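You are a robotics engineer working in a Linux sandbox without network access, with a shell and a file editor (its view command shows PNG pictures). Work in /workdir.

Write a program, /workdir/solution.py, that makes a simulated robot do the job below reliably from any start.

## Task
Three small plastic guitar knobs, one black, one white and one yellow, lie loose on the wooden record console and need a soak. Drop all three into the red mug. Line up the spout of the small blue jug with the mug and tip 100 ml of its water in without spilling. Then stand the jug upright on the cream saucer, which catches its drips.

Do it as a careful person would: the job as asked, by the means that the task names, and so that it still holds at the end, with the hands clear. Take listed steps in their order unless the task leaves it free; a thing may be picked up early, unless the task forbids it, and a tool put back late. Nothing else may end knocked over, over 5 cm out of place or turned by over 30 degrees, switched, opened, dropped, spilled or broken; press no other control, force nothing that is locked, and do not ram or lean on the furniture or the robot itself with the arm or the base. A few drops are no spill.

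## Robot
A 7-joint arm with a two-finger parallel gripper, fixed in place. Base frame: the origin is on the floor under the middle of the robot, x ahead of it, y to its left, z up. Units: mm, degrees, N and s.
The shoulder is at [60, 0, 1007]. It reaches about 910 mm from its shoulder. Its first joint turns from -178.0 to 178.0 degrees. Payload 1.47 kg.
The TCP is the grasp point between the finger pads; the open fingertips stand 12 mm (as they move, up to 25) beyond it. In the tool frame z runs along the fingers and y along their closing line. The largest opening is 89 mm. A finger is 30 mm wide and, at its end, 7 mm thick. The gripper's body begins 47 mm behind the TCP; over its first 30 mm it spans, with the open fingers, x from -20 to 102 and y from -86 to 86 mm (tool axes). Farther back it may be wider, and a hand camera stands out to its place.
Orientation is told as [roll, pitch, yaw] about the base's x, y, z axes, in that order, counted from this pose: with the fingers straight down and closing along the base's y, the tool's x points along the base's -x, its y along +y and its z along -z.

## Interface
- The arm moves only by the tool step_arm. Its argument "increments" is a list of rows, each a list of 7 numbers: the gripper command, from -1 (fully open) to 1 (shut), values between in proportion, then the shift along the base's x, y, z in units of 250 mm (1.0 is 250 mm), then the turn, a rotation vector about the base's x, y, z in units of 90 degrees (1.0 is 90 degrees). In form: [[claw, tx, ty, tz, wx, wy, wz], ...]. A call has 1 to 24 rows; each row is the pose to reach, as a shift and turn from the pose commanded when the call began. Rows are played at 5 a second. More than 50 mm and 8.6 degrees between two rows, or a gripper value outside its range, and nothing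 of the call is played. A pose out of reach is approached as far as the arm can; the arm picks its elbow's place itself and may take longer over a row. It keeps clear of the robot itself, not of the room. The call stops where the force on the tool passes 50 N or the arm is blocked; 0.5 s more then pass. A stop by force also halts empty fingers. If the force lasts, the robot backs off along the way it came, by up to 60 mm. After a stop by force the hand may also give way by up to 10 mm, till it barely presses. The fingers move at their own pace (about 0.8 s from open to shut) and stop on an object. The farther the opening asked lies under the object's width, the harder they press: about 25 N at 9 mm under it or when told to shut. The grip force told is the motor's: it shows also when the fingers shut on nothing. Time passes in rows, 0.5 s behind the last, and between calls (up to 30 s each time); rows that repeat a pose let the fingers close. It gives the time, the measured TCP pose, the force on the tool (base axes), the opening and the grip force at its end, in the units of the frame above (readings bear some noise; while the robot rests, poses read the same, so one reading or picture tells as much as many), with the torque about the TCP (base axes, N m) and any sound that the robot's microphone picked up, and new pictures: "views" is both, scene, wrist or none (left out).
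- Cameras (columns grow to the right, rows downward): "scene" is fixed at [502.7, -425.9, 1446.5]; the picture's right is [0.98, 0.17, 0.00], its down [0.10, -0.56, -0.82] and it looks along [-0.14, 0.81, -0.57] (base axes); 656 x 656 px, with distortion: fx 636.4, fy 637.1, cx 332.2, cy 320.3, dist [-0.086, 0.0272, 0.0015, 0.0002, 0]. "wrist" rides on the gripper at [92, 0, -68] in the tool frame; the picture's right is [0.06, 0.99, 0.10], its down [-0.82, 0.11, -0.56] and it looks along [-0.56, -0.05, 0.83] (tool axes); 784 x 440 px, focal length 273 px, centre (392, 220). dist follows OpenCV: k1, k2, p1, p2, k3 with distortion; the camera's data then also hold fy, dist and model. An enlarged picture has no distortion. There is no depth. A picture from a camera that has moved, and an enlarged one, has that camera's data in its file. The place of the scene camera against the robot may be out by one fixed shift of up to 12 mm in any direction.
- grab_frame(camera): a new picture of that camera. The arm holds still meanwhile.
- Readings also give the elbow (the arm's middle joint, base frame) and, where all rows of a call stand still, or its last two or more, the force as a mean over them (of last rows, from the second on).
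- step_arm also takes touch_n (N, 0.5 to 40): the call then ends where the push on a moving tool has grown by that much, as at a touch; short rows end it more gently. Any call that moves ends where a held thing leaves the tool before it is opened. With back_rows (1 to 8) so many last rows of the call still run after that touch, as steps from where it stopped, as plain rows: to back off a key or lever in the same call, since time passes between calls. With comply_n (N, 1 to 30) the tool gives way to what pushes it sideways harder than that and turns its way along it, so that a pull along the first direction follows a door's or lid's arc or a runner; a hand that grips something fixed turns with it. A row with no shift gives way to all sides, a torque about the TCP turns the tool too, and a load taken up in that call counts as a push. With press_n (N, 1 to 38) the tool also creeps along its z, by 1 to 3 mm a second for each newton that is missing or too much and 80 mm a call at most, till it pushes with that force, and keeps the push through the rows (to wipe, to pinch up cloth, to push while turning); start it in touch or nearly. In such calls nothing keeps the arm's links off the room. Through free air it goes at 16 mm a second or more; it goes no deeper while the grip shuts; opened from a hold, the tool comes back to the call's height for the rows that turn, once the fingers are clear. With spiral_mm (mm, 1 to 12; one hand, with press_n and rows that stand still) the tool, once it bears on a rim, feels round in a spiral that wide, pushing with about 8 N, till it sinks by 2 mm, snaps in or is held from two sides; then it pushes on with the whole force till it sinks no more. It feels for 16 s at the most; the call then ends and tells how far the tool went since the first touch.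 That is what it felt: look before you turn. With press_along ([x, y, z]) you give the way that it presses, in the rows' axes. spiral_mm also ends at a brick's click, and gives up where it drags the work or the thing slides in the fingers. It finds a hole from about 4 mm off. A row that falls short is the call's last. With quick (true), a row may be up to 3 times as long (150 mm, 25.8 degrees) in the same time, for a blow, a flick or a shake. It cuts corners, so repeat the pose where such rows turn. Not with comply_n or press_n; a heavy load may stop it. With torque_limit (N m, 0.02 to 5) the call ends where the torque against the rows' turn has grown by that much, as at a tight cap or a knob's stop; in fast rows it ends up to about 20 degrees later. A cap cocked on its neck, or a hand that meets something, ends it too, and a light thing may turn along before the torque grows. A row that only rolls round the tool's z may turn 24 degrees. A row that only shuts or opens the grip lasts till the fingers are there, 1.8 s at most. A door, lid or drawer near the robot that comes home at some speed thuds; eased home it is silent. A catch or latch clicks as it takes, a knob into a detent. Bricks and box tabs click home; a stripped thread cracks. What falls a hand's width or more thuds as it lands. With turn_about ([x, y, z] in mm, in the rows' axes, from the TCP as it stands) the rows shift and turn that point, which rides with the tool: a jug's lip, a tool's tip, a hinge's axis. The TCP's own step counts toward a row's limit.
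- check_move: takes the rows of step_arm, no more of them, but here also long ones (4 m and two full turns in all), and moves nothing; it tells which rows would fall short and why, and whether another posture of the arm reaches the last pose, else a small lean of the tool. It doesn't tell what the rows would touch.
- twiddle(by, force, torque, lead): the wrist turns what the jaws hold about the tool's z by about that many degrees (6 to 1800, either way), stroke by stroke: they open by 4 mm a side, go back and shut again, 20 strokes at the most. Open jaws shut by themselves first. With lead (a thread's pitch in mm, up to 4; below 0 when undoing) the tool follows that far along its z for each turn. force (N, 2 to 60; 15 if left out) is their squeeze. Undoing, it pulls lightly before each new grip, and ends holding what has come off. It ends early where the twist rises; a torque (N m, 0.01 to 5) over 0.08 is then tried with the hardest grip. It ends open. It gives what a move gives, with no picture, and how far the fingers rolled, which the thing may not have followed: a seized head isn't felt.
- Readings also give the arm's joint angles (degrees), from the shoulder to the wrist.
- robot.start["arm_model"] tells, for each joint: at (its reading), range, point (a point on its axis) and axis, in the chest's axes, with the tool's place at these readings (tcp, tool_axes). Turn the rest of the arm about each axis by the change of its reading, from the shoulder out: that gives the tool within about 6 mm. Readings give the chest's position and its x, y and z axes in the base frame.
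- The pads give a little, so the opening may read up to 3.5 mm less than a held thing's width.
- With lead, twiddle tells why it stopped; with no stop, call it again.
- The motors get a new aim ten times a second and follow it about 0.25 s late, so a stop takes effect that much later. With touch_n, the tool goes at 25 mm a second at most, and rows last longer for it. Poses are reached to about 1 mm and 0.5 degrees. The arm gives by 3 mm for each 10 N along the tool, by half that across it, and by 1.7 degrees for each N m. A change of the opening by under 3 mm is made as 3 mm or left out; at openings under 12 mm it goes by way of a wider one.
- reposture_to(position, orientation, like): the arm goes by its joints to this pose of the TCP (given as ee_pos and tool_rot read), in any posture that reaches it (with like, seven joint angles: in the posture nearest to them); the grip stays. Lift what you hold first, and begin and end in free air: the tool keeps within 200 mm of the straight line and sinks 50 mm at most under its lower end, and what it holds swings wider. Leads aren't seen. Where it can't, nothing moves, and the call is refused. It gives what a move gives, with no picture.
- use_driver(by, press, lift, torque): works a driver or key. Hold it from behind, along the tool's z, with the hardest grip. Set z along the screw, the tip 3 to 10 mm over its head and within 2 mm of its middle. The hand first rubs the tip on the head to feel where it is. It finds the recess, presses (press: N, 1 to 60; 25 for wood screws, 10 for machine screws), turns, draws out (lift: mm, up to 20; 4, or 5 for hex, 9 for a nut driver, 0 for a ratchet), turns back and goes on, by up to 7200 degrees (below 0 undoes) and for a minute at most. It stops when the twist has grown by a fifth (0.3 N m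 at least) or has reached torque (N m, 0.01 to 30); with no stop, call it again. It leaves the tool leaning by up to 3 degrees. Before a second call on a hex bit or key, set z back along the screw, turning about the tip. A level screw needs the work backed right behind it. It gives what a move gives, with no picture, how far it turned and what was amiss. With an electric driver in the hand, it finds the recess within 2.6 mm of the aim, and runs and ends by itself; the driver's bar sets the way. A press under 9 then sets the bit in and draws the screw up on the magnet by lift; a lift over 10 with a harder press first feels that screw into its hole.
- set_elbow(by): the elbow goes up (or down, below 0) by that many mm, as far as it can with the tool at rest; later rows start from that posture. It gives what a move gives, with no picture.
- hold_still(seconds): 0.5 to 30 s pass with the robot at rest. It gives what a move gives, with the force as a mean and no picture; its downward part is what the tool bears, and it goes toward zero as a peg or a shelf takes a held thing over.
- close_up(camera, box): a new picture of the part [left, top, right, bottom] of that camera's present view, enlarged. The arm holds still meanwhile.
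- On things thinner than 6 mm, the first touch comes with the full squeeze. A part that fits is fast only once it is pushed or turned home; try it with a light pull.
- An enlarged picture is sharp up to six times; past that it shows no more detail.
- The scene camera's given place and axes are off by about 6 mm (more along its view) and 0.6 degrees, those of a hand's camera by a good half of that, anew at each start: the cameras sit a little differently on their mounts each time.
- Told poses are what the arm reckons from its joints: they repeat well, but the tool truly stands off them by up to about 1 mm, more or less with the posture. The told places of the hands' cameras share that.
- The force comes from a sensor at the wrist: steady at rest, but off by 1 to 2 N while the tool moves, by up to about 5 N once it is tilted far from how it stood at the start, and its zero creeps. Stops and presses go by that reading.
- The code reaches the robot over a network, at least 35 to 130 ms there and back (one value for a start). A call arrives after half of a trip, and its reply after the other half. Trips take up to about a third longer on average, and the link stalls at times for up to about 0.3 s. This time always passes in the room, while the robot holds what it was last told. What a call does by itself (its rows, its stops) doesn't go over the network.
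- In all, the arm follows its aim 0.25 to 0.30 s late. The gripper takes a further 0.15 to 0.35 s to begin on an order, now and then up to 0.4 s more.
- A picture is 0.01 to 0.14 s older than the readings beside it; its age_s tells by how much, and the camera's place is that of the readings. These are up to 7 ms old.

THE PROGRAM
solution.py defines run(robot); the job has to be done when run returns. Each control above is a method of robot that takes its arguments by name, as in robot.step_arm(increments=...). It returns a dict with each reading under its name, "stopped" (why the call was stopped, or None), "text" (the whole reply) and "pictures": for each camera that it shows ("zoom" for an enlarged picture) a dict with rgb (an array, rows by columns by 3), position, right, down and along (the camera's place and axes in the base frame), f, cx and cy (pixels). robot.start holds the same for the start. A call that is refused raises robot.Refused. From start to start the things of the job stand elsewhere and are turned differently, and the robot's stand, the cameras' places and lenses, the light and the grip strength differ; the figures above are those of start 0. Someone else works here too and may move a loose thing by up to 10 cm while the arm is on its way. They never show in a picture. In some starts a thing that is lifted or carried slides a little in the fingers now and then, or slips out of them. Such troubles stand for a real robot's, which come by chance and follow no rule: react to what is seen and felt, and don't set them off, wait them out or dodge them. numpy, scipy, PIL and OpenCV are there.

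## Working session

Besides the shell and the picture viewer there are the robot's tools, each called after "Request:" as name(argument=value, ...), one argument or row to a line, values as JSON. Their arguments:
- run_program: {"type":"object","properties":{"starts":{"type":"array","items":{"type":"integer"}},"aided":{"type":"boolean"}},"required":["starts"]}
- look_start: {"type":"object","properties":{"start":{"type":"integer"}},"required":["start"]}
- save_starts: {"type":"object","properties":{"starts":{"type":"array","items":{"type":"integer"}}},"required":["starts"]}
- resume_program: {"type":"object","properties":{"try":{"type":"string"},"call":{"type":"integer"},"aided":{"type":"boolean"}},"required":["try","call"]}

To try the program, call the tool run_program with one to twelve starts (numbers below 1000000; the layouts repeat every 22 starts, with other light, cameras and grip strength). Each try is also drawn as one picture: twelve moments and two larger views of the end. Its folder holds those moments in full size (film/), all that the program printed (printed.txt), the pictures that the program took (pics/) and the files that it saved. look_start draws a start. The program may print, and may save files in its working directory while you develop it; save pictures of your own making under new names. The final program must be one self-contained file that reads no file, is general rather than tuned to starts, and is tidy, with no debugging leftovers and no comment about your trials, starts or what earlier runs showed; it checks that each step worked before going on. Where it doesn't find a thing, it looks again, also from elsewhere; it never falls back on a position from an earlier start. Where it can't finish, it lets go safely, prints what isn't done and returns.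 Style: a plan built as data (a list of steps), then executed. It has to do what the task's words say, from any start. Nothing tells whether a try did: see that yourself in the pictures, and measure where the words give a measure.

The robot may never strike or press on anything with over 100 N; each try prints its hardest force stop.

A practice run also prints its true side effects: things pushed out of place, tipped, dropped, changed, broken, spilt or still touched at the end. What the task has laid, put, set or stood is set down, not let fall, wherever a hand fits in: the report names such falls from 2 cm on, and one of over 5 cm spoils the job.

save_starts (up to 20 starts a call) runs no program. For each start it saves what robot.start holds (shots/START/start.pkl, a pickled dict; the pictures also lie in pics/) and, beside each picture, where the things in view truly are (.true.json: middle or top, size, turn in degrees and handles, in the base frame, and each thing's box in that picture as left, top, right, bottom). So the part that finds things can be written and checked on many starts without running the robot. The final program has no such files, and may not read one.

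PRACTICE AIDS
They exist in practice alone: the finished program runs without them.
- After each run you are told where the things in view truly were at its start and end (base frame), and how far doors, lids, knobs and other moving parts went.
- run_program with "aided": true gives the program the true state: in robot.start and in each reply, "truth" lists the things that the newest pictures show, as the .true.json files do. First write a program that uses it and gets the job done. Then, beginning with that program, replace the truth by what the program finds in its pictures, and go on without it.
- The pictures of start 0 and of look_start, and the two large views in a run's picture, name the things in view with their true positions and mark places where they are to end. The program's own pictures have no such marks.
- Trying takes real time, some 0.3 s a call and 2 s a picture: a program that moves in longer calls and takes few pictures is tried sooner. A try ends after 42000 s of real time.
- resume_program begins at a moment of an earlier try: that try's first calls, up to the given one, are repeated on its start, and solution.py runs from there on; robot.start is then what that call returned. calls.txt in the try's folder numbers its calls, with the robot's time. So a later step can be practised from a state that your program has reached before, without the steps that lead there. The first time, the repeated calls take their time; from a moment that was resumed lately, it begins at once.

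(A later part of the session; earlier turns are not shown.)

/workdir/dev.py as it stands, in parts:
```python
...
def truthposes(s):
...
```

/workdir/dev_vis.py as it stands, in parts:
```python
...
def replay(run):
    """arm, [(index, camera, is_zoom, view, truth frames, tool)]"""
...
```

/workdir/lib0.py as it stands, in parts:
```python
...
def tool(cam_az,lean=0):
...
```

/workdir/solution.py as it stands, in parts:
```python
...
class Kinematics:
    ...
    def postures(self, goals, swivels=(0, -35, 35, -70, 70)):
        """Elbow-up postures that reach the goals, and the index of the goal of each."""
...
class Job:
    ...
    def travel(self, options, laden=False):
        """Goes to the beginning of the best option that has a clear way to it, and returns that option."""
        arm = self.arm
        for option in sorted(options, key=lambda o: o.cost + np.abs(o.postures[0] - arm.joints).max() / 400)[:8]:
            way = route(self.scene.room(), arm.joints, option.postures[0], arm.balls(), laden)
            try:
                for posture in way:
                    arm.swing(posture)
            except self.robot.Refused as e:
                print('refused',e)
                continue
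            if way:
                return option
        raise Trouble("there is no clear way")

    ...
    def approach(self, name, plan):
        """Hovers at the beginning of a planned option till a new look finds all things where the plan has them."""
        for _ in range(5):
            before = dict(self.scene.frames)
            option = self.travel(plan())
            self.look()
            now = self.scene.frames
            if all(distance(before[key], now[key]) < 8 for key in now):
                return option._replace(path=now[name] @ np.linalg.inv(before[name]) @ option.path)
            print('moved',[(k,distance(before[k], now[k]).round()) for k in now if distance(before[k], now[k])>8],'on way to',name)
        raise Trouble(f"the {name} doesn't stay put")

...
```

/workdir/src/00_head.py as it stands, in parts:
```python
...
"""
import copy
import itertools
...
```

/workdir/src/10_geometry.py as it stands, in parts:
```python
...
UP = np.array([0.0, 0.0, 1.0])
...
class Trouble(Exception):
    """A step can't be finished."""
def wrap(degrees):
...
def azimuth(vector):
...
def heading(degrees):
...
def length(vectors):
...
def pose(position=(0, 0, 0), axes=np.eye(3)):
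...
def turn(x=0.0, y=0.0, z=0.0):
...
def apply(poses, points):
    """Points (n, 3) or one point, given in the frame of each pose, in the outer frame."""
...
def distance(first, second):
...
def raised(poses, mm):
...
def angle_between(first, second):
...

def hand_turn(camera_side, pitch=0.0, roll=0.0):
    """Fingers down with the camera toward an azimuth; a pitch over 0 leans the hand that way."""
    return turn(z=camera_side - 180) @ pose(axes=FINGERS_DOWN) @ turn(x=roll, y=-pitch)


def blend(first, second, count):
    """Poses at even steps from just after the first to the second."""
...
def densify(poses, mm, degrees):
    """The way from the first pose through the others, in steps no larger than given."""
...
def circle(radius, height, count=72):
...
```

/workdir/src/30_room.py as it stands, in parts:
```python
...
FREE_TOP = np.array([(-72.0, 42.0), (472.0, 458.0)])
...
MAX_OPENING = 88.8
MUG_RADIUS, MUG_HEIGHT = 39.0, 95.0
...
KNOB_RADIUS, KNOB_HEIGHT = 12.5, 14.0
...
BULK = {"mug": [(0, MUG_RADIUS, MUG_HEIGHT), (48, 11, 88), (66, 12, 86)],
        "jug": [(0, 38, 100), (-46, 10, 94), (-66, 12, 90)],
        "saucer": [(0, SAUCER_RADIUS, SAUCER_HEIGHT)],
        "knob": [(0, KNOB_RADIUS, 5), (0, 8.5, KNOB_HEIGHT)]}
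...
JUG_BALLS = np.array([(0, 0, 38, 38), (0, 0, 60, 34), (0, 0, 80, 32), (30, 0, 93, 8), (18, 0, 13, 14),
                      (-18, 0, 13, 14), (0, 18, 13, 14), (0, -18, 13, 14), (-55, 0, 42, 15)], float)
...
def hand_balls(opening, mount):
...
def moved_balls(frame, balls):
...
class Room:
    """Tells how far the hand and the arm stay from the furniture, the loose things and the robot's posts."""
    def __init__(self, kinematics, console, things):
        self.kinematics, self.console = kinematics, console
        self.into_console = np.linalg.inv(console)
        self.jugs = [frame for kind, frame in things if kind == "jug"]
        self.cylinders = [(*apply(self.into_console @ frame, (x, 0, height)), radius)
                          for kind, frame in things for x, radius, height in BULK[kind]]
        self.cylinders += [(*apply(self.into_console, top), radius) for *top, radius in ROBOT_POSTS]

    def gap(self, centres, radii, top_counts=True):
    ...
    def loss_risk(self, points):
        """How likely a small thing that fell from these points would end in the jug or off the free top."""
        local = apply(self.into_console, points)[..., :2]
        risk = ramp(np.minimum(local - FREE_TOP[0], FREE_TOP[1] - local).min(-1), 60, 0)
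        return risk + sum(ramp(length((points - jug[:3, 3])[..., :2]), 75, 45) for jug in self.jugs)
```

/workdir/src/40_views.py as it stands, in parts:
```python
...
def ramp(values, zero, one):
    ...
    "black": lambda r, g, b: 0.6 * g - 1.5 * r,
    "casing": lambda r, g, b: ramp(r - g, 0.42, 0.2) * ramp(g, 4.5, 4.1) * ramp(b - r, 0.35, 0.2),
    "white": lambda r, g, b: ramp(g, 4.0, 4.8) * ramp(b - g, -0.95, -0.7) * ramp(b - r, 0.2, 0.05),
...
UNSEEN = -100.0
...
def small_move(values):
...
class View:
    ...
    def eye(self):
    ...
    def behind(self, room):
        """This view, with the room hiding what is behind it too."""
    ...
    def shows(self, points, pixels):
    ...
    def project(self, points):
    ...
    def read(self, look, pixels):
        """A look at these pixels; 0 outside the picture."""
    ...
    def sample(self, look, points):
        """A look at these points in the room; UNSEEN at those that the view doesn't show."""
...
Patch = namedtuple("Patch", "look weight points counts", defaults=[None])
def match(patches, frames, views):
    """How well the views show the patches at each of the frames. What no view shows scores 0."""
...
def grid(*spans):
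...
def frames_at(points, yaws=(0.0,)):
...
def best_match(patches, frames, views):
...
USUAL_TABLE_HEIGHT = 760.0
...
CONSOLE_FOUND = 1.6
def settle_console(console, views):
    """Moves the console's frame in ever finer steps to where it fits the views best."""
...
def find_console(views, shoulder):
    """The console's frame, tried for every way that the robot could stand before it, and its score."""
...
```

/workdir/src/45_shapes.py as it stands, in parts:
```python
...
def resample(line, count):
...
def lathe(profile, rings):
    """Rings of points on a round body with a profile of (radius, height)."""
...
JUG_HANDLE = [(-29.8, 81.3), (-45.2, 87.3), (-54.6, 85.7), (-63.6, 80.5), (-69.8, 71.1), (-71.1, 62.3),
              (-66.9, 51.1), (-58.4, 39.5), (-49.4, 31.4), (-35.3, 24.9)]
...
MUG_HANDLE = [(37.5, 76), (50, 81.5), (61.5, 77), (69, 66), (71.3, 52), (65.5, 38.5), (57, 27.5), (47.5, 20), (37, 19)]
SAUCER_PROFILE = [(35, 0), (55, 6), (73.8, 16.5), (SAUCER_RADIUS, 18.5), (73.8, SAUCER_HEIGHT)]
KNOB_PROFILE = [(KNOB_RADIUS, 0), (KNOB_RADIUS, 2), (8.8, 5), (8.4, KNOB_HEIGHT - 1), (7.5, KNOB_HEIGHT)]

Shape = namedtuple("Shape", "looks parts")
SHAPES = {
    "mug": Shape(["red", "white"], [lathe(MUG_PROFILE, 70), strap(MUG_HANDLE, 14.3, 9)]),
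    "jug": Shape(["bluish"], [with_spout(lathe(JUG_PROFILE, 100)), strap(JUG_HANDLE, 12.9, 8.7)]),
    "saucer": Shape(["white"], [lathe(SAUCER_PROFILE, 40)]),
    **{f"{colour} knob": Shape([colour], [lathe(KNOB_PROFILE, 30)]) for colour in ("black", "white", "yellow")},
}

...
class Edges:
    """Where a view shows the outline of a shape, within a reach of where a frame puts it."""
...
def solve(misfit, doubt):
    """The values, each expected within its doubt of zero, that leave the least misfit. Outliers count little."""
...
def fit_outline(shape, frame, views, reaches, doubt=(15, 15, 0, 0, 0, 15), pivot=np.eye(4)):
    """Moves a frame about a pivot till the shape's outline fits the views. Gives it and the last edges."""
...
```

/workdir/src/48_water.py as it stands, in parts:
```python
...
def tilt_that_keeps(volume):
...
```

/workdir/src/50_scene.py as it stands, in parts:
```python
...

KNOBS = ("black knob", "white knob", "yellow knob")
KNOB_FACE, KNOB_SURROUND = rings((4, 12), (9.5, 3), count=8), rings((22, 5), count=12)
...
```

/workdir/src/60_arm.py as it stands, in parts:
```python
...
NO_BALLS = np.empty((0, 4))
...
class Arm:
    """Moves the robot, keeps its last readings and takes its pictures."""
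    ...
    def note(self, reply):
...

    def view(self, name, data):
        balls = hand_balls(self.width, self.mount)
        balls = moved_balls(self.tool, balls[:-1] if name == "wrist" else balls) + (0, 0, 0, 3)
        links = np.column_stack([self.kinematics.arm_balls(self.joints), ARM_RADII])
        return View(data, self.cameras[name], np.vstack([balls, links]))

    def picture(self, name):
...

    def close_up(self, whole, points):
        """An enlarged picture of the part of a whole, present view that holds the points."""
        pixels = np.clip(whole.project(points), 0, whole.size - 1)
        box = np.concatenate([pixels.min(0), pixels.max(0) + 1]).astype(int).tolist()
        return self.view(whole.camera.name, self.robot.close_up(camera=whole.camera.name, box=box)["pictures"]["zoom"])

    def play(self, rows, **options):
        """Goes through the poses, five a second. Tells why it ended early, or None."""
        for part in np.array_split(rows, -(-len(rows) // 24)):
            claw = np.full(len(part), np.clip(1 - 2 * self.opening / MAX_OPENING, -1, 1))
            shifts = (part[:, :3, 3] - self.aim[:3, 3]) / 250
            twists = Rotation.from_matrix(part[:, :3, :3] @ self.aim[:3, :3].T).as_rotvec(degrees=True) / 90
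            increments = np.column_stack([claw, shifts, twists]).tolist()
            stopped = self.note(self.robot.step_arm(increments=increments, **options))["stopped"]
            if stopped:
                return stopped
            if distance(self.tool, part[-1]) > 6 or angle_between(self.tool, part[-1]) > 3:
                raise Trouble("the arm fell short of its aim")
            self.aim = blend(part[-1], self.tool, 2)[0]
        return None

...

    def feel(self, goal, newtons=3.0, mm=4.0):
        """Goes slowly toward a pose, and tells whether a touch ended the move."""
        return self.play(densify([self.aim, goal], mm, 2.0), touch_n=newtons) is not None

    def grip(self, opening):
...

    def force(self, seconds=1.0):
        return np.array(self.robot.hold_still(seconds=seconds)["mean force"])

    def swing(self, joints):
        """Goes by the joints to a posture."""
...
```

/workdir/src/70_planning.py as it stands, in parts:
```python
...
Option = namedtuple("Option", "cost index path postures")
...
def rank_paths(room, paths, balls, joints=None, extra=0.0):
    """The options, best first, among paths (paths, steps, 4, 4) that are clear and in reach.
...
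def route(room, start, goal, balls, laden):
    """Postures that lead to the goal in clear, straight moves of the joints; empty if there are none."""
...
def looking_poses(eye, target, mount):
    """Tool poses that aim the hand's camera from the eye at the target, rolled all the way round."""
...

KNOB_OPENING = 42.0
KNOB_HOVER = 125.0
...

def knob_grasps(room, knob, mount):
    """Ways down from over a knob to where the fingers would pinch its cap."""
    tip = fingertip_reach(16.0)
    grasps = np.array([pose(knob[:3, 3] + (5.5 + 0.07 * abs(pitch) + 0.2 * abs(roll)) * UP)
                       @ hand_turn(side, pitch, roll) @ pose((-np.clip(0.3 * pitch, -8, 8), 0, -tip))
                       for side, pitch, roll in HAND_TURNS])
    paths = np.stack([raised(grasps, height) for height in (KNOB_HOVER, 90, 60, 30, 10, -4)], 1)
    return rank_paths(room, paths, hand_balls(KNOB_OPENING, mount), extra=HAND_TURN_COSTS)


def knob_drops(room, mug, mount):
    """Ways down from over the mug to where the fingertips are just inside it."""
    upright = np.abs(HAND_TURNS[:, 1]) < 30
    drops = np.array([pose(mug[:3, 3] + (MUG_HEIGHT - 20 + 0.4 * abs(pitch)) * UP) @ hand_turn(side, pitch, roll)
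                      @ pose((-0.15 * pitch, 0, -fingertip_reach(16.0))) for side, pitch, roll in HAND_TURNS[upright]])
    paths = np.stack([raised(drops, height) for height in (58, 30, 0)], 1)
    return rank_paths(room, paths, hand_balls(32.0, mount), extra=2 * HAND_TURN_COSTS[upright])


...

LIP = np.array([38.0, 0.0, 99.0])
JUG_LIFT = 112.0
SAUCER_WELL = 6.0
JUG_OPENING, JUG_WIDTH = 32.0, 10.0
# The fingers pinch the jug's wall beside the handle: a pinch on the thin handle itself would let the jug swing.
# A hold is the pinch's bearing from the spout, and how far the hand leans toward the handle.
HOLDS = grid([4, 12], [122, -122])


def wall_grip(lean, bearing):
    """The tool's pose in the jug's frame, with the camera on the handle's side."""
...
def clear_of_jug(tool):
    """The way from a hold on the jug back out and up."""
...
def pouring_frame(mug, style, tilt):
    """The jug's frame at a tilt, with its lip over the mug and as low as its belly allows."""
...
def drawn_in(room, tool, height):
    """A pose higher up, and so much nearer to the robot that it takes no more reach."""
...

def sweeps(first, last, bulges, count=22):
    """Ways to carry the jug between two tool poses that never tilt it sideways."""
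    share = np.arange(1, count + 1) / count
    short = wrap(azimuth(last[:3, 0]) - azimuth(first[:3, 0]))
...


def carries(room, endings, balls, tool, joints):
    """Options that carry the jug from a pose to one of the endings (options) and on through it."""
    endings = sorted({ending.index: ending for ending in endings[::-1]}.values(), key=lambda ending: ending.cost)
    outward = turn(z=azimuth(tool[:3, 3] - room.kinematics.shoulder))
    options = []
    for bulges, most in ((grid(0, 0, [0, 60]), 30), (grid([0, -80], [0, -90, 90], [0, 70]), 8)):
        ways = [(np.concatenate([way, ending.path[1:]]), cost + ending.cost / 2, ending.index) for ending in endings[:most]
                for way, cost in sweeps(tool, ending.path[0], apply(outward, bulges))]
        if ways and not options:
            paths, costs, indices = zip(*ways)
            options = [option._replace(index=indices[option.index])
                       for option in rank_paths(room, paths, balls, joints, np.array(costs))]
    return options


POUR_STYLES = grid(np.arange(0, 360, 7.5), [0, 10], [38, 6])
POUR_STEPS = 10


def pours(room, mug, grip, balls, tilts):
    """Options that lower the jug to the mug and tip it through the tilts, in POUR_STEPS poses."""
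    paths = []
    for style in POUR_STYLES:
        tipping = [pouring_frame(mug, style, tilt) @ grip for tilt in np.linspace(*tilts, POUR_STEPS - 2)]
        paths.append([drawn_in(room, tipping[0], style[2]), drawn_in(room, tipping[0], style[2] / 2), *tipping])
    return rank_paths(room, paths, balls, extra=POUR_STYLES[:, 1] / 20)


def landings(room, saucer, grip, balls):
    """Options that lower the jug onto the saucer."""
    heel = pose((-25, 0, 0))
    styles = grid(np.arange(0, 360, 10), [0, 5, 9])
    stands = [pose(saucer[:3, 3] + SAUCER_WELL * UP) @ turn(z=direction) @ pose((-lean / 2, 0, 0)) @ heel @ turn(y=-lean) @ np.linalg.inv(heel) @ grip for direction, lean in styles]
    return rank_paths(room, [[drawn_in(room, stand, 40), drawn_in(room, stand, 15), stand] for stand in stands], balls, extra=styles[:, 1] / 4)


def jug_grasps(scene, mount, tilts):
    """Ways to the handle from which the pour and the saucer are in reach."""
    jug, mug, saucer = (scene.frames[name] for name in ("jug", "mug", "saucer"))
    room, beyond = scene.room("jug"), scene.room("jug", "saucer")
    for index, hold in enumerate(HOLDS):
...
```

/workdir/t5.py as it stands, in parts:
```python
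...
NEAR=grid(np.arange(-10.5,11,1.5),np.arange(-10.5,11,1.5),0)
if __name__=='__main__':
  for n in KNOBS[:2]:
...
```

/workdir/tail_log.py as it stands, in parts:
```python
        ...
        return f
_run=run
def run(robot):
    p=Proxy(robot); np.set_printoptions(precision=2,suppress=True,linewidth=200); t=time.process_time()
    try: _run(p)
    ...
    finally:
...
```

View /workdir/v/m.jpg

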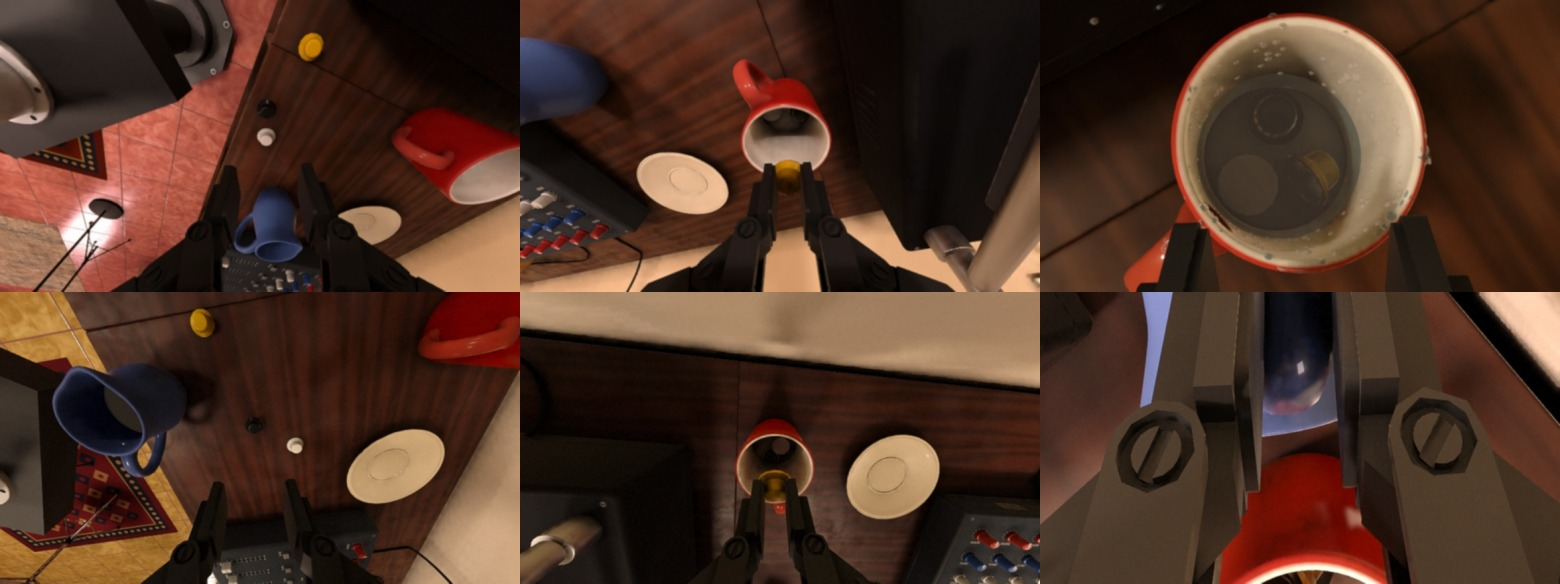

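```bash
cd /workdir && cp -r src src_old1 && python - <<'E'
import re
def sub(f,a,b):
    s=open(f).read(); assert s.count(a)==1,(f,a,s.count(a)); open(f,'w').write(s.replace(a,b))
sub('src/40_views.py','''    "casing":''','''    "grey": lambda r, g, b: 0.8 * (g + b) - 1.3 * r,
    "casing":''')
sub('src/45_shapes.py','''KNOB_PROFILE = [(KNOB_RADIUS, 0), (KNOB_RADIUS, 2), (8.8, 5), (8.4, KNOB_HEIGHT - 1), (7.5, KNOB_HEIGHT)]
''','')
sub('src/45_shapes.py','''    **{f"{colour} knob": Shape([colour], [lathe(KNOB_PROFILE, 30)]) for colour in ("black", "white", "yellow")},
''','')
sub('src/10_geometry.py','''def hand_turn(''','''def tilt_of(frame):
    return np.degrees(np.arccos(np.clip(frame[2, 2], -1, 1)))


def hand_turn(''')
sub('src/30_room.py','''        self.jugs = [frame for kind, frame in things if kind == "jug"]
''','''        self.traps = [(frame[:2, 3], BULK[kind][0][1]) for kind, frame in things if kind in ("jug", "saucer")]
''')
sub('src/30_room.py','''would end in the jug or off the free top."""''','''would end in the jug, the saucer or off the top."""''')
sub('src/30_room.py','''        return risk + sum(ramp(length((points - jug[:3, 3])[..., :2]), 75, 45) for jug in self.jugs)''',
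'''        return risk + sum(ramp(length(points[..., :2] - middle) - radius, 35, 5) for middle, radius in self.traps)''')
s=open('src/70_planning.py').read()
s=s[:s.index('def carries(')]+'''def carries(room, endings, balls, tool, joints):
    """Options that carry the jug, in CARRY_STEPS poses, to the beginning of one of the endings and on through it."""
    endings = sorted({ending.index: ending for ending in endings[::-1]}.values(), key=lambda ending: ending.cost)
    outward = turn(z=azimuth(tool[:3, 3] - room.kinematics.shoulder))
    for bulges, most in ((grid(0, 0, [0, 60]), 30), (grid([0, -80], [0, -90, 90], [0, 70]), 8)):
        ways = [(np.concatenate([way, ending.path[1:]]), cost + ending.cost / 2, ending.index)
                for ending in endings[:most] for way, cost in sweeps(tool, ending.path[0], apply(outward, bulges))]
        if ways:
            paths, costs, indices = zip(*ways)
            options = rank_paths(room, paths, balls, joints, np.array(costs))
            if options:
                return [option._replace(index=indices[option.index]) for option in options]
    return []


def pours(room, mug, grip, balls, last_tilt):
    """Options that lower the jug to the mug and tip it. Their index is that of a pouring style."""
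    paths = []
    for style in POUR_STYLES:
        tipping = [pouring_frame(mug, style, tilt) @ grip for tilt in np.linspace(SAFE_TILT, last_tilt, 8)]
        paths.append([drawn_in(room, tipping[0], style[2]), drawn_in(room, tipping[0], style[2] / 2), *tipping])
    return rank_paths(room, paths, balls, extra=POUR_STYLES[:, 1] / 20)


def landings(room, place, grip, balls):
    """Options that lower the jug onto a place. Where the reach is short, it comes down heel first."""
    styles = grid(np.arange(0, 360, 10), [0, 5, 9])
    stands = [pose(place) @ turn(z=direction) @ pose(HEEL - (lean / 2, 0, 0)) @ turn(y=-lean) @ pose(-HEEL) @ grip
              for direction, lean in styles]
    paths = [[drawn_in(room, stand, 40), drawn_in(room, stand, 15), stand] for stand in stands]
    return rank_paths(room, paths, balls, extra=styles[:, 1] / 4)


def jug_grasps(scene, mount, last_tilt):
    """Ways down to the jug from which the pour and the saucer are in reach. Their index is that of a hold."""
    jug, mug, saucer = (scene.frames[name] for name in ("jug", "mug", "saucer"))
    room, beyond, options = scene.room("jug"), scene.room("jug", "saucer"), []
    for index, hold in enumerate(HOLDS):
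        grip = wall_grip(*hold)
        balls = np.vstack([hand_balls(JUG_WIDTH, mount), moved_balls(np.linalg.inv(grip), JUG_BALLS)])
        way_in, way_up = clear_of_jug(jug @ grip)[::-1], blend(jug @ grip, raised(jug @ grip, JUG_LIFT), 4)
        grasps = rank_paths(room, [np.concatenate([way_in, way_up])], hand_balls(JUG_OPENING, mount))
        tippings = pours(room, mug, grip, balls, last_tilt)
        stands = landings(beyond, apply(saucer, SAUCER_WELL), grip, balls)
        for grasp in grasps[:3]:
            costs = [pour.cost + stand.cost
                     for pour in carries(room, tippings, balls, way_up[-1], grasp.postures[-1])[:7:3]
                     for stand in carries(beyond, stands, balls, pour.path[CARRY_END], pour.postures[CARRY_END])]
            if costs:
                options.append(Option(grasp.cost + min(costs) + hold[0] / 20, index, way_in, grasp.postures))
        if any(option.cost < 3 for option in options):
            break
    return options
'''
open('src/70_planning.py','w').write(s)
f='src/70_planning.py'
sub(f,'''in CARRY_STEPS poses, ''','')
sub(f,'carry the jug, to','carry the jug from a pose to')
sub(f,'''LIP = np.array([38.0, 0.0, 99.0])
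JUG_LIFT = 112.0
SAUCER_WELL = 6.0
''','''LIP, HEEL = np.array([38.0, 0.0, 99.0]), np.array([-25.0, 0.0, 0.0])
SAUCER_WELL = (0.0, 0.0, 6.0)
JUG_LIFT = 112.0
SAFE_TILT = 38.0
CARRY_END = 21  # the pose of a carry's path at which its ending begins
''')
sub(f,'''[122, -122])
''','''[122, -122])
# A pouring style is the spout's direction, how much farther over the mug it goes, and how far it comes down first.
POUR_STYLES = grid(np.arange(0, 360, 7.5), [0, 10], [38, 6])
''')
sub(f,'''def sweeps(first, last, bulges, count=22):
    """Ways to carry the jug between two tool poses that never tilt it sideways."""
''','''def sweeps(first, last, bulges):
    """Ways to carry the jug between two tool poses that never tilt it sideways."""
    count = CARRY_END + 1
''')
sub(f,'''def knob_grasps(room, knob, mount):''','''def knob_grasps(room, knob, mount, opening):''')
sub(f,'''hand_balls(KNOB_OPENING, mount), extra=HAND''','''hand_balls(opening, mount), extra=HAND''')
sub(f,'KNOB_OPENING = 42.0','KNOB_OPENING, NARROW_OPENING = 42.0, 32.0')
sub(f,'hand_balls(32.0, mount)','hand_balls(NARROW_OPENING, mount)')

f='src/60_arm.py'
sub(f,'''    def view(self, name, data):
        balls = hand_balls(self.width, self.mount)
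        balls = moved_balls(self.tool, balls[:-1] if name == "wrist" else balls) + (0, 0, 0, 3)
''','''    def view(self, name, data):
        balls = moved_balls(self.tool, self.balls()) + (0, 0, 0, 3)
''')
s=open(f).read()
a=s.index('    def close_up('); b=s.index('    def play(')
s=s[:a]+'''    def close_up(self, name, points):
        """An enlarged picture of the part of a camera's view that holds the points."""
        whole = self.first_views[name]
        if name == "wrist":
            points = apply(whole.told @ np.linalg.inv(self.tool @ self.mount), points)
        pixels = np.clip(whole.project(points), 4, whole.size - 4)
        box = np.concatenate([pixels.min(0) - 4, pixels.max(0) + 4]).astype(int).tolist()
        return self.view(name, self.robot.close_up(camera=name, box=box)["pictures"]["zoom"])

'''+s[b:]
open(f,'w').write(s)
sub(f,'''    def feel(self, goal, newtons=3.0, mm=4.0):
        """Goes slowly toward a pose, and tells whether a touch ended the move."""
        return self.play(densify([self.aim, goal], mm, 2.0), touch_n=newtons) is not None
''','''    def feel(self, *poses, newtons=3.0, mm=4.0):
        """Goes slowly through the poses, and tells whether a touch ended the move."""
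        return self.play(densify([self.aim, *poses], mm, 2.0), touch_n=newtons) is not None
''')
sub(f,'''    def force(self, seconds=1.0):
        return np.array(self.robot.hold_still(seconds=seconds)["mean force"])
''','''    def rest(self, seconds):
        self.note(self.robot.hold_still(seconds=seconds))
''')
E
cat > src/50_things.py <<'E'


# ---------------------------------------------------------------- finding the mug, the jug and the saucer

def facing(points, sights):
    return (sights * heading(azimuth(points))).sum(-1) / length(sights)


def outer_wall(points, sights):
    return facing(points, sights) > 0.15


def inner_wall(points, sights):
    return facing(points, sights) < -0.08


def beside_body(points, sights):
    passing = [points + (height - points[:, 2:]) / sights[..., 2:] * sights for height in range(0, 101, 20)]
    return length(np.array(passing)[..., :2]).min(0) > MUG_RADIUS + 2


def rings(*sizes, count=16):
    return np.vstack([circle(radius, height, count) for radius, height in sizes])


PATCHES = {
    "mug": [Patch("red", 4.0, rings((37, 14), (37, 80)), outer_wall), Patch("white", 1.1, rings((33, 89)), inner_wall)],
    "jug": [Patch("blue", 3.2, rings((33, 26), (28, 85)), outer_wall), Patch("blue", 1.6, rings((26, 93)), inner_wall)],
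    "saucer": [Patch("white", 2.0, rings((66, 15), (35, 7))), Patch("white", -1.0, rings((87, 12)))],
}
HANDLES = {name: [Patch(look, 1.0, np.insert(resample(line, 24), 1, 0.0, axis=1), beside_body)]
           for name, look, line in (("mug", "red", MUG_HANDLE), ("jug", "blue", JUG_HANDLE))}
# Scores: what a thing needs to count as found, what its last place gets in advance, and under what it is gone.
DISH_FOUND, KNOB_FOUND, HEAD_START, GONE = 0.7, 1.05, 0.5, -0.3


def fit_dish(name, frame, views):
    """A dish's exact frame from a rough one, and its edges in the views that show it."""
    shape = SHAPES[name]
    frame, edges = fit_outline(shape._replace(parts=shape.parts[:1]), frame, views, (12, 5), (8, 8, 0, 0, 0, 0))
    if name in HANDLES:
        turned = frame @ frames_at([(0, 0, 0)], np.arange(0, 360, 3))
        scores = match(HANDLES[name], turned, views)
        frame = turned[scores.argmax() if scores.max() > scores[0] + 0.1 else 0]
        frame, edges = fit_outline(shape, frame, views, (5, 2.5), (5, 5, 0, 0, 0, 5))
    return frame, [each for each in edges if each.share > 0.3]


def locate_dish(name, views, places, last):
    """A dish's frame, or None, and its edges. It keeps its last frame if the views don't speak against it."""
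    frames = frames_at(places, [0.0 if last is None else azimuth(last[:3, 0])])
    frame, score = best_match(PATCHES[name], frames, views)
    stayed = -np.inf if last is None else match(PATCHES[name], last[None], views)[0]
    if stayed > GONE and score < max(DISH_FOUND, stayed + HEAD_START):
        frame = last
    elif score < DISH_FOUND:
        return None, []
    frame, edges = fit_dish(name, frame, views)
    return frame if edges else last if stayed > GONE else None, edges


# ---------------------------------------------------------------- finding the knobs

KNOB_LOOKS = {"black knob": ["black", "grey"], "white knob": ["white"], "yellow knob": ["yellow"]}
KNOB_FACE, KNOB_SURROUND = rings((4, 12), (9.5, 3), count=8), rings((22, 5), count=12)


def square(half, step):
    span = np.arange(-half, half + step / 2, step)
    return grid(span, span, 0)


def pooled(verdicts):
    """The mean of the views' scores, each given with where it counts. Few views leave it nearer to 0."""
    scores, counts = np.swapaxes(verdicts, 0, 1)
    return (scores * counts).sum(0) / (counts.sum(0) + 0.3)


def spottiness(name, places, view):
    """How much a spot of the knob's colour stands out at each place, and where the view can tell."""
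    look, around = KNOB_LOOKS[name][0], places[:, None] + KNOB_SURROUND
    face, pixels = np.sort(view.sample(look, places[:, None] + KNOB_FACE)), view.project(around)
    score = np.tanh(np.maximum(1.6 * (face[:, -7] - np.sort(view.read(look, pixels))[:, -3]) - 0.3, -0.4))
    return score, (face[:, 3] > UNSEEN) & ((score > 0) | (view.shows(around, pixels).sum(1) > 9))


def rim_contrast(name, places, view, margin):
    """The contrast all round the outline of a knob at each place, and whether the view shows its two sides."""
    outward, sights = circle(1, 0, 16), places - view.eye
    cap = ((KNOB_HEIGHT - 1) * sights / np.abs(sights[:, 2:]) * (1, 1, 0))[:, None] + 8 * outward
    rim = places[:, None] + UP + np.where((cap * outward).sum(-1)[..., None] > KNOB_RADIUS, cap, KNOB_RADIUS * outward)
    inner, outer = view.project(rim - margin * outward), view.project(rim + margin * outward)
    contrast = np.max([view.read(look, inner) - view.read(look, outer) for look in KNOB_LOOKS[name]], 0)
    return contrast, view.shows(rim + 8 * UP, inner), view.shows(rim + 8 * UP, outer)


def roundness(name, places, view):
    """How well a knob's whole outline shows at each place, and where the view can tell."""
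    contrast, inside, outside = rim_contrast(name, places, view, 2.5)
    score = np.maximum(4 * (np.tanh(np.maximum(contrast - 0.1, 0) / 0.35) * inside).mean(1) - 1.3, -1)
    return score, (score > 0) | ((inside & outside).mean(1) > 0.9)


def locate_knob(name, views, places, last, eager):
    """A knob's frame, or None, and whether it was seen. It keeps its last frame if the views don't speak against it."""
    spots = [] if last is None else [last[:3, 3]]
    scores = pooled([spottiness(name, places, view) for view in views])
    while len(spots) < 7 and scores.max() > 0:
        spots.append(places[scores.argmax()])
        scores[length(places - spots[-1]) < 16] = 0
    if not spots:
        return None, False
    trials = np.vstack([spot + square(10.5, 1.5) for spot in spots])
    scores = pooled([roundness(name, trials, view) for view in views])
    scores += HEAD_START * (eager if last is None else length(trials - spots[0]) < 8)
    if scores.max() < KNOB_FOUND:
        hidden = last is not None and pooled([roundness(name, last[None, :3, 3], view) for view in views])[0] > GONE
        return last if hidden else None, False
    best = trials[[scores.argmax()]]
    trials = best + square(6, 0.75)
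    sharpness = sum(max(roundness(name, best, view)[0][0], 0) * np.tanh(2 * rim_contrast(name, trials, view, 1.5)[0])
                    for view in views)
    return pose(trials[sharpness.mean(1).argmax()]), True
E
rm src/50_scene.py; cat > src/55_scene.py <<'E'


# ---------------------------------------------------------------- keeping track of the things

DISHES, KNOBS = tuple(SHAPES), tuple(KNOB_LOOKS)
SEARCHED_TOP = grid(np.arange(-66, 466, 6), np.arange(-60, 560, 6), 0)


def kind_of(name):
    return name.split()[-1]


class Scene:
    """Knows where the console and the things on its top are."""

    def __init__(self, kinematics, console):
        self.kinematics, self.console = kinematics, console
        self.frames, self.in_sight, self.taken = {}, set(), set()

    def room(self, *without):
        things = [(kind_of(name), frame) for name, frame in self.frames.items() if name not in without]
        return Room(self.kinematics, self.console, things)

    def places_for(self, name, room, spare=-3.0):
        """The places on the console's top where there is room for a thing."""
        places = apply(self.console, SEARCHED_TOP)
        return places[room.gap(places[:, None], BULK[kind_of(name)][0][1], top_counts=False) > spare]

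    def update(self, views, names=DISHES + KNOBS, eager=False):
        """Finds the things anew. One that is hidden keeps its frame; one that is gone loses it."""
        self.in_sight = set()
        for name in [name for name in names if name not in self.taken]:
            clear = [view.behind(self.room(name)) for view in views]
            places = self.places_for(name, self.room(*(set(self.frames) - self.in_sight)))
            last = self.frames.pop(name, None)
            frame, seen = (locate_knob(name, clear, places, last, eager) if name in KNOBS
                           else locate_dish(name, clear, places, last))
            if frame is not None:
                self.frames[name] = frame
            if seen:
                self.in_sight.add(name)

    def take(self, name):
        self.taken.add(name)
        return self.frames.pop(name)

    def agrees_with(self, frames):
        """Whether every thing that is known now stands where the frames have it."""
        return all(name in frames and distance(frames[name], frame) < 7 and angle_between(frames[name], frame) < 7
                   for name, frame in self.frames.items())

    def calibrate(self, views):
        """Finds the cameras' errors and the console's height: those with which all views agree on the dishes."""
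        self.update([view for view in views if view.camera.name == "wrist"], DISHES)
        pairs = [(name, view.behind(self.room(name))) for name in DISHES if name in self.frames for view in views]
        self.adjust([(name, edges) for name, view in pairs for edges in
                     locate_dish(name, [view], self.frames[name][:3, 3] + square(36, 4), self.frames[name])[1]])
        for reach in (4, 2.5):
            self.adjust([(name, Edges(SHAPES[name], self.frames[name], view, reach)) for name, view in pairs])
        self.console = settle_console(self.console, views)[0]

    def adjust(self, sightings):
        """Moves the cameras, the things and the top till they fit the sightings: pairs of a name and edges."""
        cameras = list({edges.view.camera.name: edges.view.camera for _, edges in sightings}.values())
        to_usual = USUAL_TABLE_HEIGHT - self.console[2, 3]

        def frames_for(values):
            moves = values[1:].reshape(-1, 6)
            for camera, move in zip(cameras, moves):
                camera.error = move
            return {name: raised(frame @ small_move(move), to_usual + values[0])
                    for (name, frame), move in zip(self.frames.items(), moves[len(cameras):])}

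        def misfit(values):
            frames = frames_for(values)
            return np.concatenate([edges.misfit(frames[name]) for name, edges in sightings])

        if sightings:
            doubts = [[10.0]] + [camera.doubt for camera in cameras] + [(20, 20, 0, 0, 0, 20)] * len(self.frames)
            values = solve(misfit, np.concatenate(doubts))
            self.frames, self.console = frames_for(values), raised(self.console, to_usual + values[0])
E
cat > src/80_job.py <<'E'


# ---------------------------------------------------------------- getting about and looking

# Where the hand's camera looks from, what it looks at (console frame), and the side that it should be on.
LOOKOUTS = [((70, 250, 370), (190, 250, 0), 0), ((150, 110, 290), (180, 220, 0), -90),
            ((150, 400, 310), (180, 290, 0), 90), ((-30, 330, 270), (20, 250, 0), 60),
            ((300, 250, 260), (280, 250, 0), 0), ((-30, 170, 270), (20, 250, 0), -60)]
JUG_MOUTH = rings((42, 100), (40, 35))
WHOLE_JUG = np.vstack([JUG_MOUTH, (-82, 0, 80), (-82, 0, 50)])


class Worker:
    """Moves about over the console, and keeps an eye on the things there and in the hand."""

    def __init__(self, robot):
        self.refused, self.arm = robot.Refused, Arm(robot)
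        self.scene = None
        self.held = None   # the name of what is in the hand
        self.grip = None   # the tool's pose in the frame of the held jug

    def travel(self, options):
        """Goes to the beginning of the best option that has a clear way to it, and returns that option."""
        arm = self.arm
        for option in sorted(options, key=lambda each: each.cost + abs(each.postures[0] - arm.joints).max() / 400)[:8]:
            way = route(self.scene.room(), arm.joints, option.postures[0], arm.balls(), self.held is not None)
            try:
                for posture in way:
                    arm.swing(posture)
            except self.refused:
                continue
            if way:
                return option
        raise Trouble("there is no clear way")

    def carry(self, room, endings):
        """Carries the jug to the beginning of the best ending, and returns that ending for the grip as it then is."""
        arm = self.arm
        options = carries(room, endings, arm.balls(), arm.tool, arm.joints)
        if not options:
            raise Trouble("there is no clear way for the jug")
        jugs = options[0].path @ np.linalg.inv(self.grip)
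        arm.move(*options[0].path[:CARRY_END + 1], degrees=4)
        self.watch_jug()
        return options[0]._replace(path=jugs[CARRY_END:] @ self.grip)

    def carry_over(self, place, *ignored):
        room = self.scene.room(*ignored)
        return self.carry(room, landings(room, place, self.grip, self.arm.balls()))

    def check_hold(self):
        if self.arm.width < 5:
            raise Trouble(f"the {self.held} isn't between the fingers")

    def watch_jug(self):
        """Sees how the jug sits in the fingers now, and returns its frame."""
        arm = self.arm
        self.check_hold()
        jug, arm.load = arm.tool @ np.linalg.inv(self.grip), NO_BALLS
        pinch = turn(z=azimuth(self.grip[:3, 3])) @ pose((0, 0, 86))
        view = arm.close_up("wrist", apply(jug, WHOLE_JUG))
        fitted, (edges,) = fit_outline(SHAPES["jug"], jug, [view], (10, 6, 3, 1.5), (1.5, 2, 4, 6, 1.5, 5), pinch)
        if edges.share > 0.15:
            jug = fitted
        self.grip = np.linalg.inv(jug) @ arm.tool
        arm.load = moved_balls(np.linalg.inv(self.grip), JUG_BALLS)
        return jug

    def overview(self):
        return self.arm.close_up("scene", apply(self.scene.console, grid(*FREE_TOP.T, [0, 100])))

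    def look(self):
        self.scene.update([self.arm.picture("wrist"), self.overview()])

    def look_from(self, eye, target, side):
        arm, console = self.arm, self.scene.console
        if self.held == "jug":
            self.carry_over(apply(console, (*eye[:2], JUG_LIFT)))
        else:
            tools = looking_poses(apply(console, eye), apply(console, target), arm.mount)
            askew = np.abs(wrap(azimuth(tools[:, :3, 1]) + 90 - azimuth(console[:3, 0]) - side)) / 90
            self.travel(rank_paths(self.scene.room(), tools[:, None], arm.balls() + (0, 0, 0, 20), extra=askew))
        return arm.picture("wrist")

    def look_into(self, name, aside, used=()):
        """A close-up into a dish from so far beside its axis, and not from the eyes already used."""
        arm, dish = self.arm, self.scene.frames[name]
        eyes = [eye for eye in apply(dish, circle(aside, 240, 12)) if all(length(eye - old) > 50 for old in used)]
        tools = np.concatenate([looking_poses(eye, apply(dish, (0, 0, 80)), arm.mount) for eye in eyes])
        leaning = 3 * (1 + tools[:, 2, 2])
        self.travel(rank_paths(self.scene.room(), tools[:, None], arm.balls() + (0, 0, 0, 12), extra=leaning))
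        return arm.close_up("wrist", apply(dish, JUG_MOUTH))

    def missing(self, *names):
        """Looks from one lookout after another till the things are found, and returns those that aren't."""
        scene, views = self.scene, []
        for lookout in LOOKOUTS:
            if set(names) <= set(scene.frames) | scene.taken:
                break
            with contextlib.suppress(Trouble):
                views.append(self.look_from(*lookout))
            scene.update(views[-3:] + [self.overview()], eager=len(views) >= 3)
        return [name for name in names if name not in set(scene.frames) | scene.taken]

    def find(self, *names):
        for name in self.missing(*names):
            raise Trouble(f"the {name} is nowhere to be seen")

    def approach(self, name, go):
        """Goes to hover at a thing till a new look finds all as it was planned for. Returns the option to follow."""
        scene = self.scene
        for _ in range(4):
            self.find(name, *DISHES)
            planned = dict(scene.frames)
            option = go(planned[name])
            self.look()
            if {name, *DISHES} <= set(scene.frames) | scene.taken and scene.agrees_with(planned):
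                return option._replace(path=scene.frames[name] @ np.linalg.inv(planned[name]) @ option.path)
        raise Trouble(f"the {name} doesn't stay put")


# ---------------------------------------------------------------- the job

class Job(Worker):
    """The steps of the job. Each one checks its result, and can be begun again after a trouble."""

    def __init__(self, robot):
        super().__init__(robot)
        self.water = None   # ml in the jug before the pour
        self.slipped_over_mug = set()

    def survey(self):
        arm, views = self.arm, list(self.arm.first_views.values())
        for twist in (0, 50, -100):
            if twist:
                arm.move(arm.tool @ turn(z=twist))
                views = [arm.picture(name) for name in arm.cameras]
            console, score = find_console(views, arm.kinematics.shoulder)
            if score > CONSOLE_FOUND:
                break
        else:
            raise Trouble("the console is nowhere to be seen")
        self.scene = Scene(arm.kinematics, console)
        views = [self.look_from(*lookout) for lookout in LOOKOUTS[:3]] + [self.overview()]
        self.scene.calibrate(views)
        self.scene.update(views)
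        self.find(*DISHES, *KNOBS)

    def hover_over_knob(self, name, knob):
        arm = self.arm
        for opening in (KNOB_OPENING, NARROW_OPENING):
            options = knob_grasps(self.scene.room(name), knob, arm.mount, opening)
            if options:
                if not self.held:
                    arm.grip(opening)
                return self.travel(options)
        raise Trouble(f"the fingers don't fit round the {name}")

    def take_knob(self, name):
        arm = self.arm
        path = self.approach(name, lambda knob: self.hover_over_knob(name, knob)).path
        arm.move(path[0], raised(path[-1], 26))
        if not arm.feel(raised(path[-1], -12)) or arm.tool[2, 3] > path[-1][2, 3] + 6:
            raise Trouble(f"the fingers didn't come down on the top beside the {name}")
        arm.move(raised(arm.tool, 6.5))
        arm.grip(0.0)
        self.held = name
        self.scene.take(name)
        arm.move(path[0])
        self.check_hold()

    def drop_knob(self, name):
        arm = self.arm
        if name in self.slipped_over_mug and self.missing(name):
            self.scene.taken.add(name)
            return
        if not self.held:
            self.take_knob(name)
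        path = self.approach("mug", lambda mug: self.travel(knob_drops(self.scene.room("mug"), mug, arm.mount))).path
        arm.move(raised(path[-1], 40))
        if arm.feel(path[-1], newtons=4) and distance(arm.tool, path[-1]) > 12:
            raise Trouble("the fingers met something on their way into the mug")
        self.check_hold()
        arm.grip(NARROW_OPENING)
        self.held = None
        arm.move(path[0])

    def water_in_jug(self):
        """The volume in the standing jug, once two looks from different sides agree on it."""
        volumes, eyes = [], []
        for _ in range(5):
            self.find("jug")
            view = self.look_into("jug", 80, eyes[-2:])
            eyes.append(view.eye)
            jug, (edges,) = fit_outline(SHAPES["jug"], self.scene.frames["jug"], [view], (8, 3, 1.5), (9, 9, 2, 0, 0, 9))
            volume = water_seen(view, jug) if edges.share > 0.5 else None
            if volume is None:
                self.look()
                continue
            for other in volumes:
                if abs(volume - other) < 8:
                    return (volume + other) / 2
            volumes.append(volume)
        raise Trouble("the water's level in the jug can't be made out")

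    def gauge_water(self):
        self.arm.grip(MAX_OPENING)
        self.water = self.water_in_jug()

    def take_jug(self, last_tilt):
        arm = self.arm
        arm.grip(JUG_OPENING)
        option = self.approach("jug", lambda _: self.travel(jug_grasps(self.scene, arm.mount, last_tilt)))
        arm.move(*option.path[:3], mm=9)
        if arm.feel(option.path[-1], newtons=4):
            raise Trouble("the fingers met something on their way to the jug's wall")
        arm.grip(0.0)
        if abs(arm.width - JUG_WIDTH) > 4.5:
            arm.grip(JUG_OPENING)
            raise Trouble("the fingers didn't shut on the jug's wall")
        self.held, self.grip = "jug", wall_grip(*HOLDS[option.index])
        self.scene.take("jug")
        arm.move(raised(option.path[-1], JUG_LIFT), mm=10)
        self.watch_jug()

    def tip(self, style, tilt, pace):
        """Turns the jug about its lip over the mug to a tilt, by so many degrees in each row."""
        now = tilt_of(self.arm.tool @ np.linalg.inv(self.grip))
        tilts = np.linspace(now, tilt, int(abs(tilt - now) / pace) + 2)
        self.arm.move(*(pouring_frame(self.scene.frames["mug"], style, each) @ self.grip for each in tilts), degrees=3)

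    def pour(self, volume):
        arm, scene = self.arm, self.scene
        last_tilt = tilt_that_keeps(self.water - volume)
        if not self.held:
            self.take_jug(last_tilt)
        option = self.approach("mug", lambda mug: self.carry(
            scene.room(), pours(scene.room(), mug, self.grip, arm.balls(), last_tilt)))
        style = POUR_STYLES[option.index]
        arm.move(*option.path[:3], mm=8)
        try:
            self.tip(style, min(60, last_tilt), 0.8)
            for _ in range(3):
                self.tip(style, last_tilt, 0.6)
                arm.rest(4)
                if tilt_of(self.watch_jug()) > last_tilt - 1.2:
                    break
            else:
                raise Trouble("the jug keeps sagging in the fingers")
        finally:
            self.tip(style, SAFE_TILT, 2.5)
            arm.move(drawn_in(scene.room(), arm.aim, style[2]))

    def land_jug(self, path):
        arm = self.arm
        arm.move(*path[:2], mm=8)
        if not arm.feel(raised(path[-1], 4), raised(path[-1], -10), mm=2.5) or distance(arm.tool, path[-1]) > 8:
            raise Trouble("the jug didn't come to stand where it should")
        jug = arm.tool @ np.linalg.inv(self.grip)
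        arm.grip(JUG_OPENING)
        self.release()
        self.scene.frames["jug"] = pose(jug[:3, 3]) @ turn(z=azimuth(jug[:3, 0]))
        arm.move(*clear_of_jug(arm.tool), mm=9)

    def stand_jug(self):
        scene = self.scene
        if not self.held:
            self.take_jug(SAFE_TILT)
        self.land_jug(self.approach("saucer", lambda saucer: self.carry_over(apply(saucer, SAUCER_WELL), "saucer")).path)
        self.look()
        self.find("jug", "saucer")
        if distance(scene.frames["jug"], scene.frames["saucer"]) > 20:
            raise Trouble("the jug stands off the saucer's middle")

    def check_pour(self, volume):
        self.arm.grip(MAX_OPENING)
        poured = self.water - self.water_in_jug()
        print(f"The jug held {self.water:.0f} ml; {poured:.0f} ml went into the mug.")

    def withdraw(self):
        self.look_from(*LOOKOUTS[0])

    def release(self):
        """Notes that what was held is back on the top."""
        self.scene.taken.discard(self.held)
        self.held, self.arm.load = None, NO_BALLS

    def recover(self):
        """After a trouble: notes what the hand has lost, rises over the things and looks at them anew."""
        arm, scene = self.arm, self.scene
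        arm.rest(1.0)
        if self.held and arm.width < 5:
            mug = scene.frames.get("mug")
            if mug is not None and length((apply(arm.tool, (0, 0, 20)) - mug[:3, 3])[:2]) < MUG_RADIUS + 40:
                self.slipped_over_mug.add(self.held)
            self.release()
        balls = moved_balls(arm.tool, arm.balls())
        arm.move(raised(arm.tool, max(scene.console[2, 3] + JUG_LIFT - (balls[:, 2] - balls[:, 3]).min(), 0)), mm=10)
        self.look()

    def let_go(self):
        """Sets what the hand holds down on the nearest free place."""
        arm, scene = self.arm, self.scene
        places = scene.places_for(self.held, scene.room(), spare=45)
        places = places[scene.room().loss_risk(places) == 0]
        for place in places[np.argsort(length(places - arm.tool[:3, 3]))][::40]:
            with contextlib.suppress(Trouble, self.refused):
                if self.held == "jug":
                    self.land_jug(self.carry_over(place).path)
                elif self.held:
                    path = self.hover_over_knob(self.held, pose(place)).path
                    arm.feel(path[-1])
                    arm.grip(NARROW_OPENING)
                    self.release()
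                    arm.move(path[0])

    def attempt(self, step):
        """Does a step, more than once if need be. Returns None, or the last trouble if it never worked."""
        for _ in range(step.tries):
            try:
                return step.action(self, *step.arguments)
            except (Trouble, self.refused) as trouble:
                reason = str(trouble)
                print(f"Trying to {step.words}: {reason}.")
            if self.scene:
                with contextlib.suppress(Trouble, self.refused):
                    self.recover()
        return reason


POURED_VOLUME = 100.0
Step = namedtuple("Step", "words action arguments tries", defaults=[(), 3])
PLAN = [
    Step("find the things on the console", Job.survey),
    *(Step(f"drop the {name} into the mug", Job.drop_knob, (name,), tries=7) for name in KNOBS),
    Step("see how much water the jug holds", Job.gauge_water),
    Step("pour the water into the mug", Job.pour, (POURED_VOLUME,), tries=5),
    Step("stand the jug on the saucer", Job.stand_jug, tries=4),
    Step("check how much was poured", Job.check_pour, (POURED_VOLUME,), tries=1),
    Step("draw the hand clear", Job.withdraw),
]


def run(robot):
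    job = Job(robot)
    for number, step in enumerate(PLAN):
        if job.attempt(step):
            if job.held:
                job.let_go()
            print("Not done: " + "; ".join(each.words for each in PLAN[number:]) + ".")
            return
E
sed -i 's/^import copy/import contextlib\nimport copy/' src/00_head.py
cat > tail_dev.py <<'E'


_drop=Job.drop_knob
def _drop2(self,name):
    _drop(self,name)
    try: self.arm.grip(MAX_OPENING); self.look_into("mug",10)
    except Trouble as e: print('dev',e)
PLAN=[s._replace(action=_drop2) if s.action is _drop else s for s in PLAN]
E
cat > tail_state.py <<'E'


def _wrap(cls,name,what):
    f=getattr(cls,name)
    def g(self,*a,**k):
        r=f(self,*a,**k); PROXY[0].log[-1][2].setdefault('notes',[]).append((name,copy.deepcopy(what(self,r)))); return r
    setattr(cls,name,g)
_wrap(Scene,'update',lambda s,r:(s.frames,s.in_sight,s.console,s.taken))
_wrap(Worker,'watch_jug',lambda s,r:(r,s.grip))
_wrap(Worker,'overview',lambda s,r:{k:c.error for k,c in s.arm.cameras.items()})
_wrap(Worker,'carry',lambda s,r:(r.cost,r.index))
_ws=water_seen
def water_seen(v,j):
    r=_ws(v,j); PROXY[0].log[-1][2].setdefault('notes',[]).append(('water',r)); return r
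E
sed -i 's/    p=Proxy(robot); np.set/    p=Proxy(robot); PROXY[:]=[p]; np.set/; s/^_run=run/_run=run; PROXY=[]/' tail_log.py
cat > dev_survey.py <<'E'
from dev_vis import *
def report(frames,sight,T):
    o=[]
    for n in DISHES+KNOBS:
        if n not in frames: o.append(n[0]+'-'); continue
        f=frames[n]; m='' if n in sight else '?'
        if n in KNOBS: o.append(f"{n[0]}{m}{min([length((f[:3,3]-c)[:2]) for c in T.get('knobs',[])],default=-1):.0f}")
        elif n in T: e=err(f,T[n]); o.append(f"{n[0]}{m}{length(e[:2]):.0f}"+(f"/{e[3]:.0f}" if n!='saucer' and abs(e[3])>2 else ''))
        else: o.append(n[0]+m)
    return ' '.join(o)
def merge(vs):
    T={}
    for v in vs: T.update({k:(x if k!='knobs' else x+T.get(k,[])) for k,x in v.T.items()})
    return T
if __name__=='__main__':
  for r in sys.argv[1:]:
    r=r.split('/')[-1]; arm,V,z=replay(r); t=time.time(); T=merge(V[:5])
    con,s=find_console(list(arm.first_views.values()),arm.kinematics.shoulder); sc=Scene(arm.kinematics,con)
    vs=V[:3]+[v for v in V[3:5] if v.zoom][:1]; sc.calibrate(vs); sc.update(vs); ct=truthposes(int(r.split('start')[1])%22)[1]; ct[2,3]=z
    print(r,round(s,1),err(sc.console,ct),report(sc.frames,sc.in_sight,T),round(time.time()-t,1))
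E
python dev_survey.py runs/021* runs/016_start{52,63,59}; cat src/*.py tail_dev.py tail_state.py tail_log.py > solution.py
```

```text
021_start70 3.1 [2.3 1.  2.6 0.1] m1 j1 s1 b0 w1 y- 5.0
021_start72 3.6 [-0.7  1.4  1.5  0.4] m1 j1 s2 b2 w3 y2 5.0
021_start74 3.1 [-0.4  3.3  2.7  0.9] m1 j0 s1 b2 w1 y- 5.0
021_start83 3.0 [ 0.  -5.1  1.1 -0.4] m1 j1 s1 b0 w1 y1 5.0
021_start85 3.3 [-12.    4.9   1.1  -0.5] m0 j1 s2 b1 w0 y0 4.9
016_start52 2.9 [-0.9 -2.7  0.2 -0.5] m1 j2 s1 b1 w1 y3 5.0
016_start63 3.3 [-6.6  3.2 -0.  -0.1] m1 j2 s1 b3 w2 y3 5.4
016_start59 3.9 [-1.5  3.2  1.1  0.8] m1 j0 s1 b1 w2 y2 5.3
```

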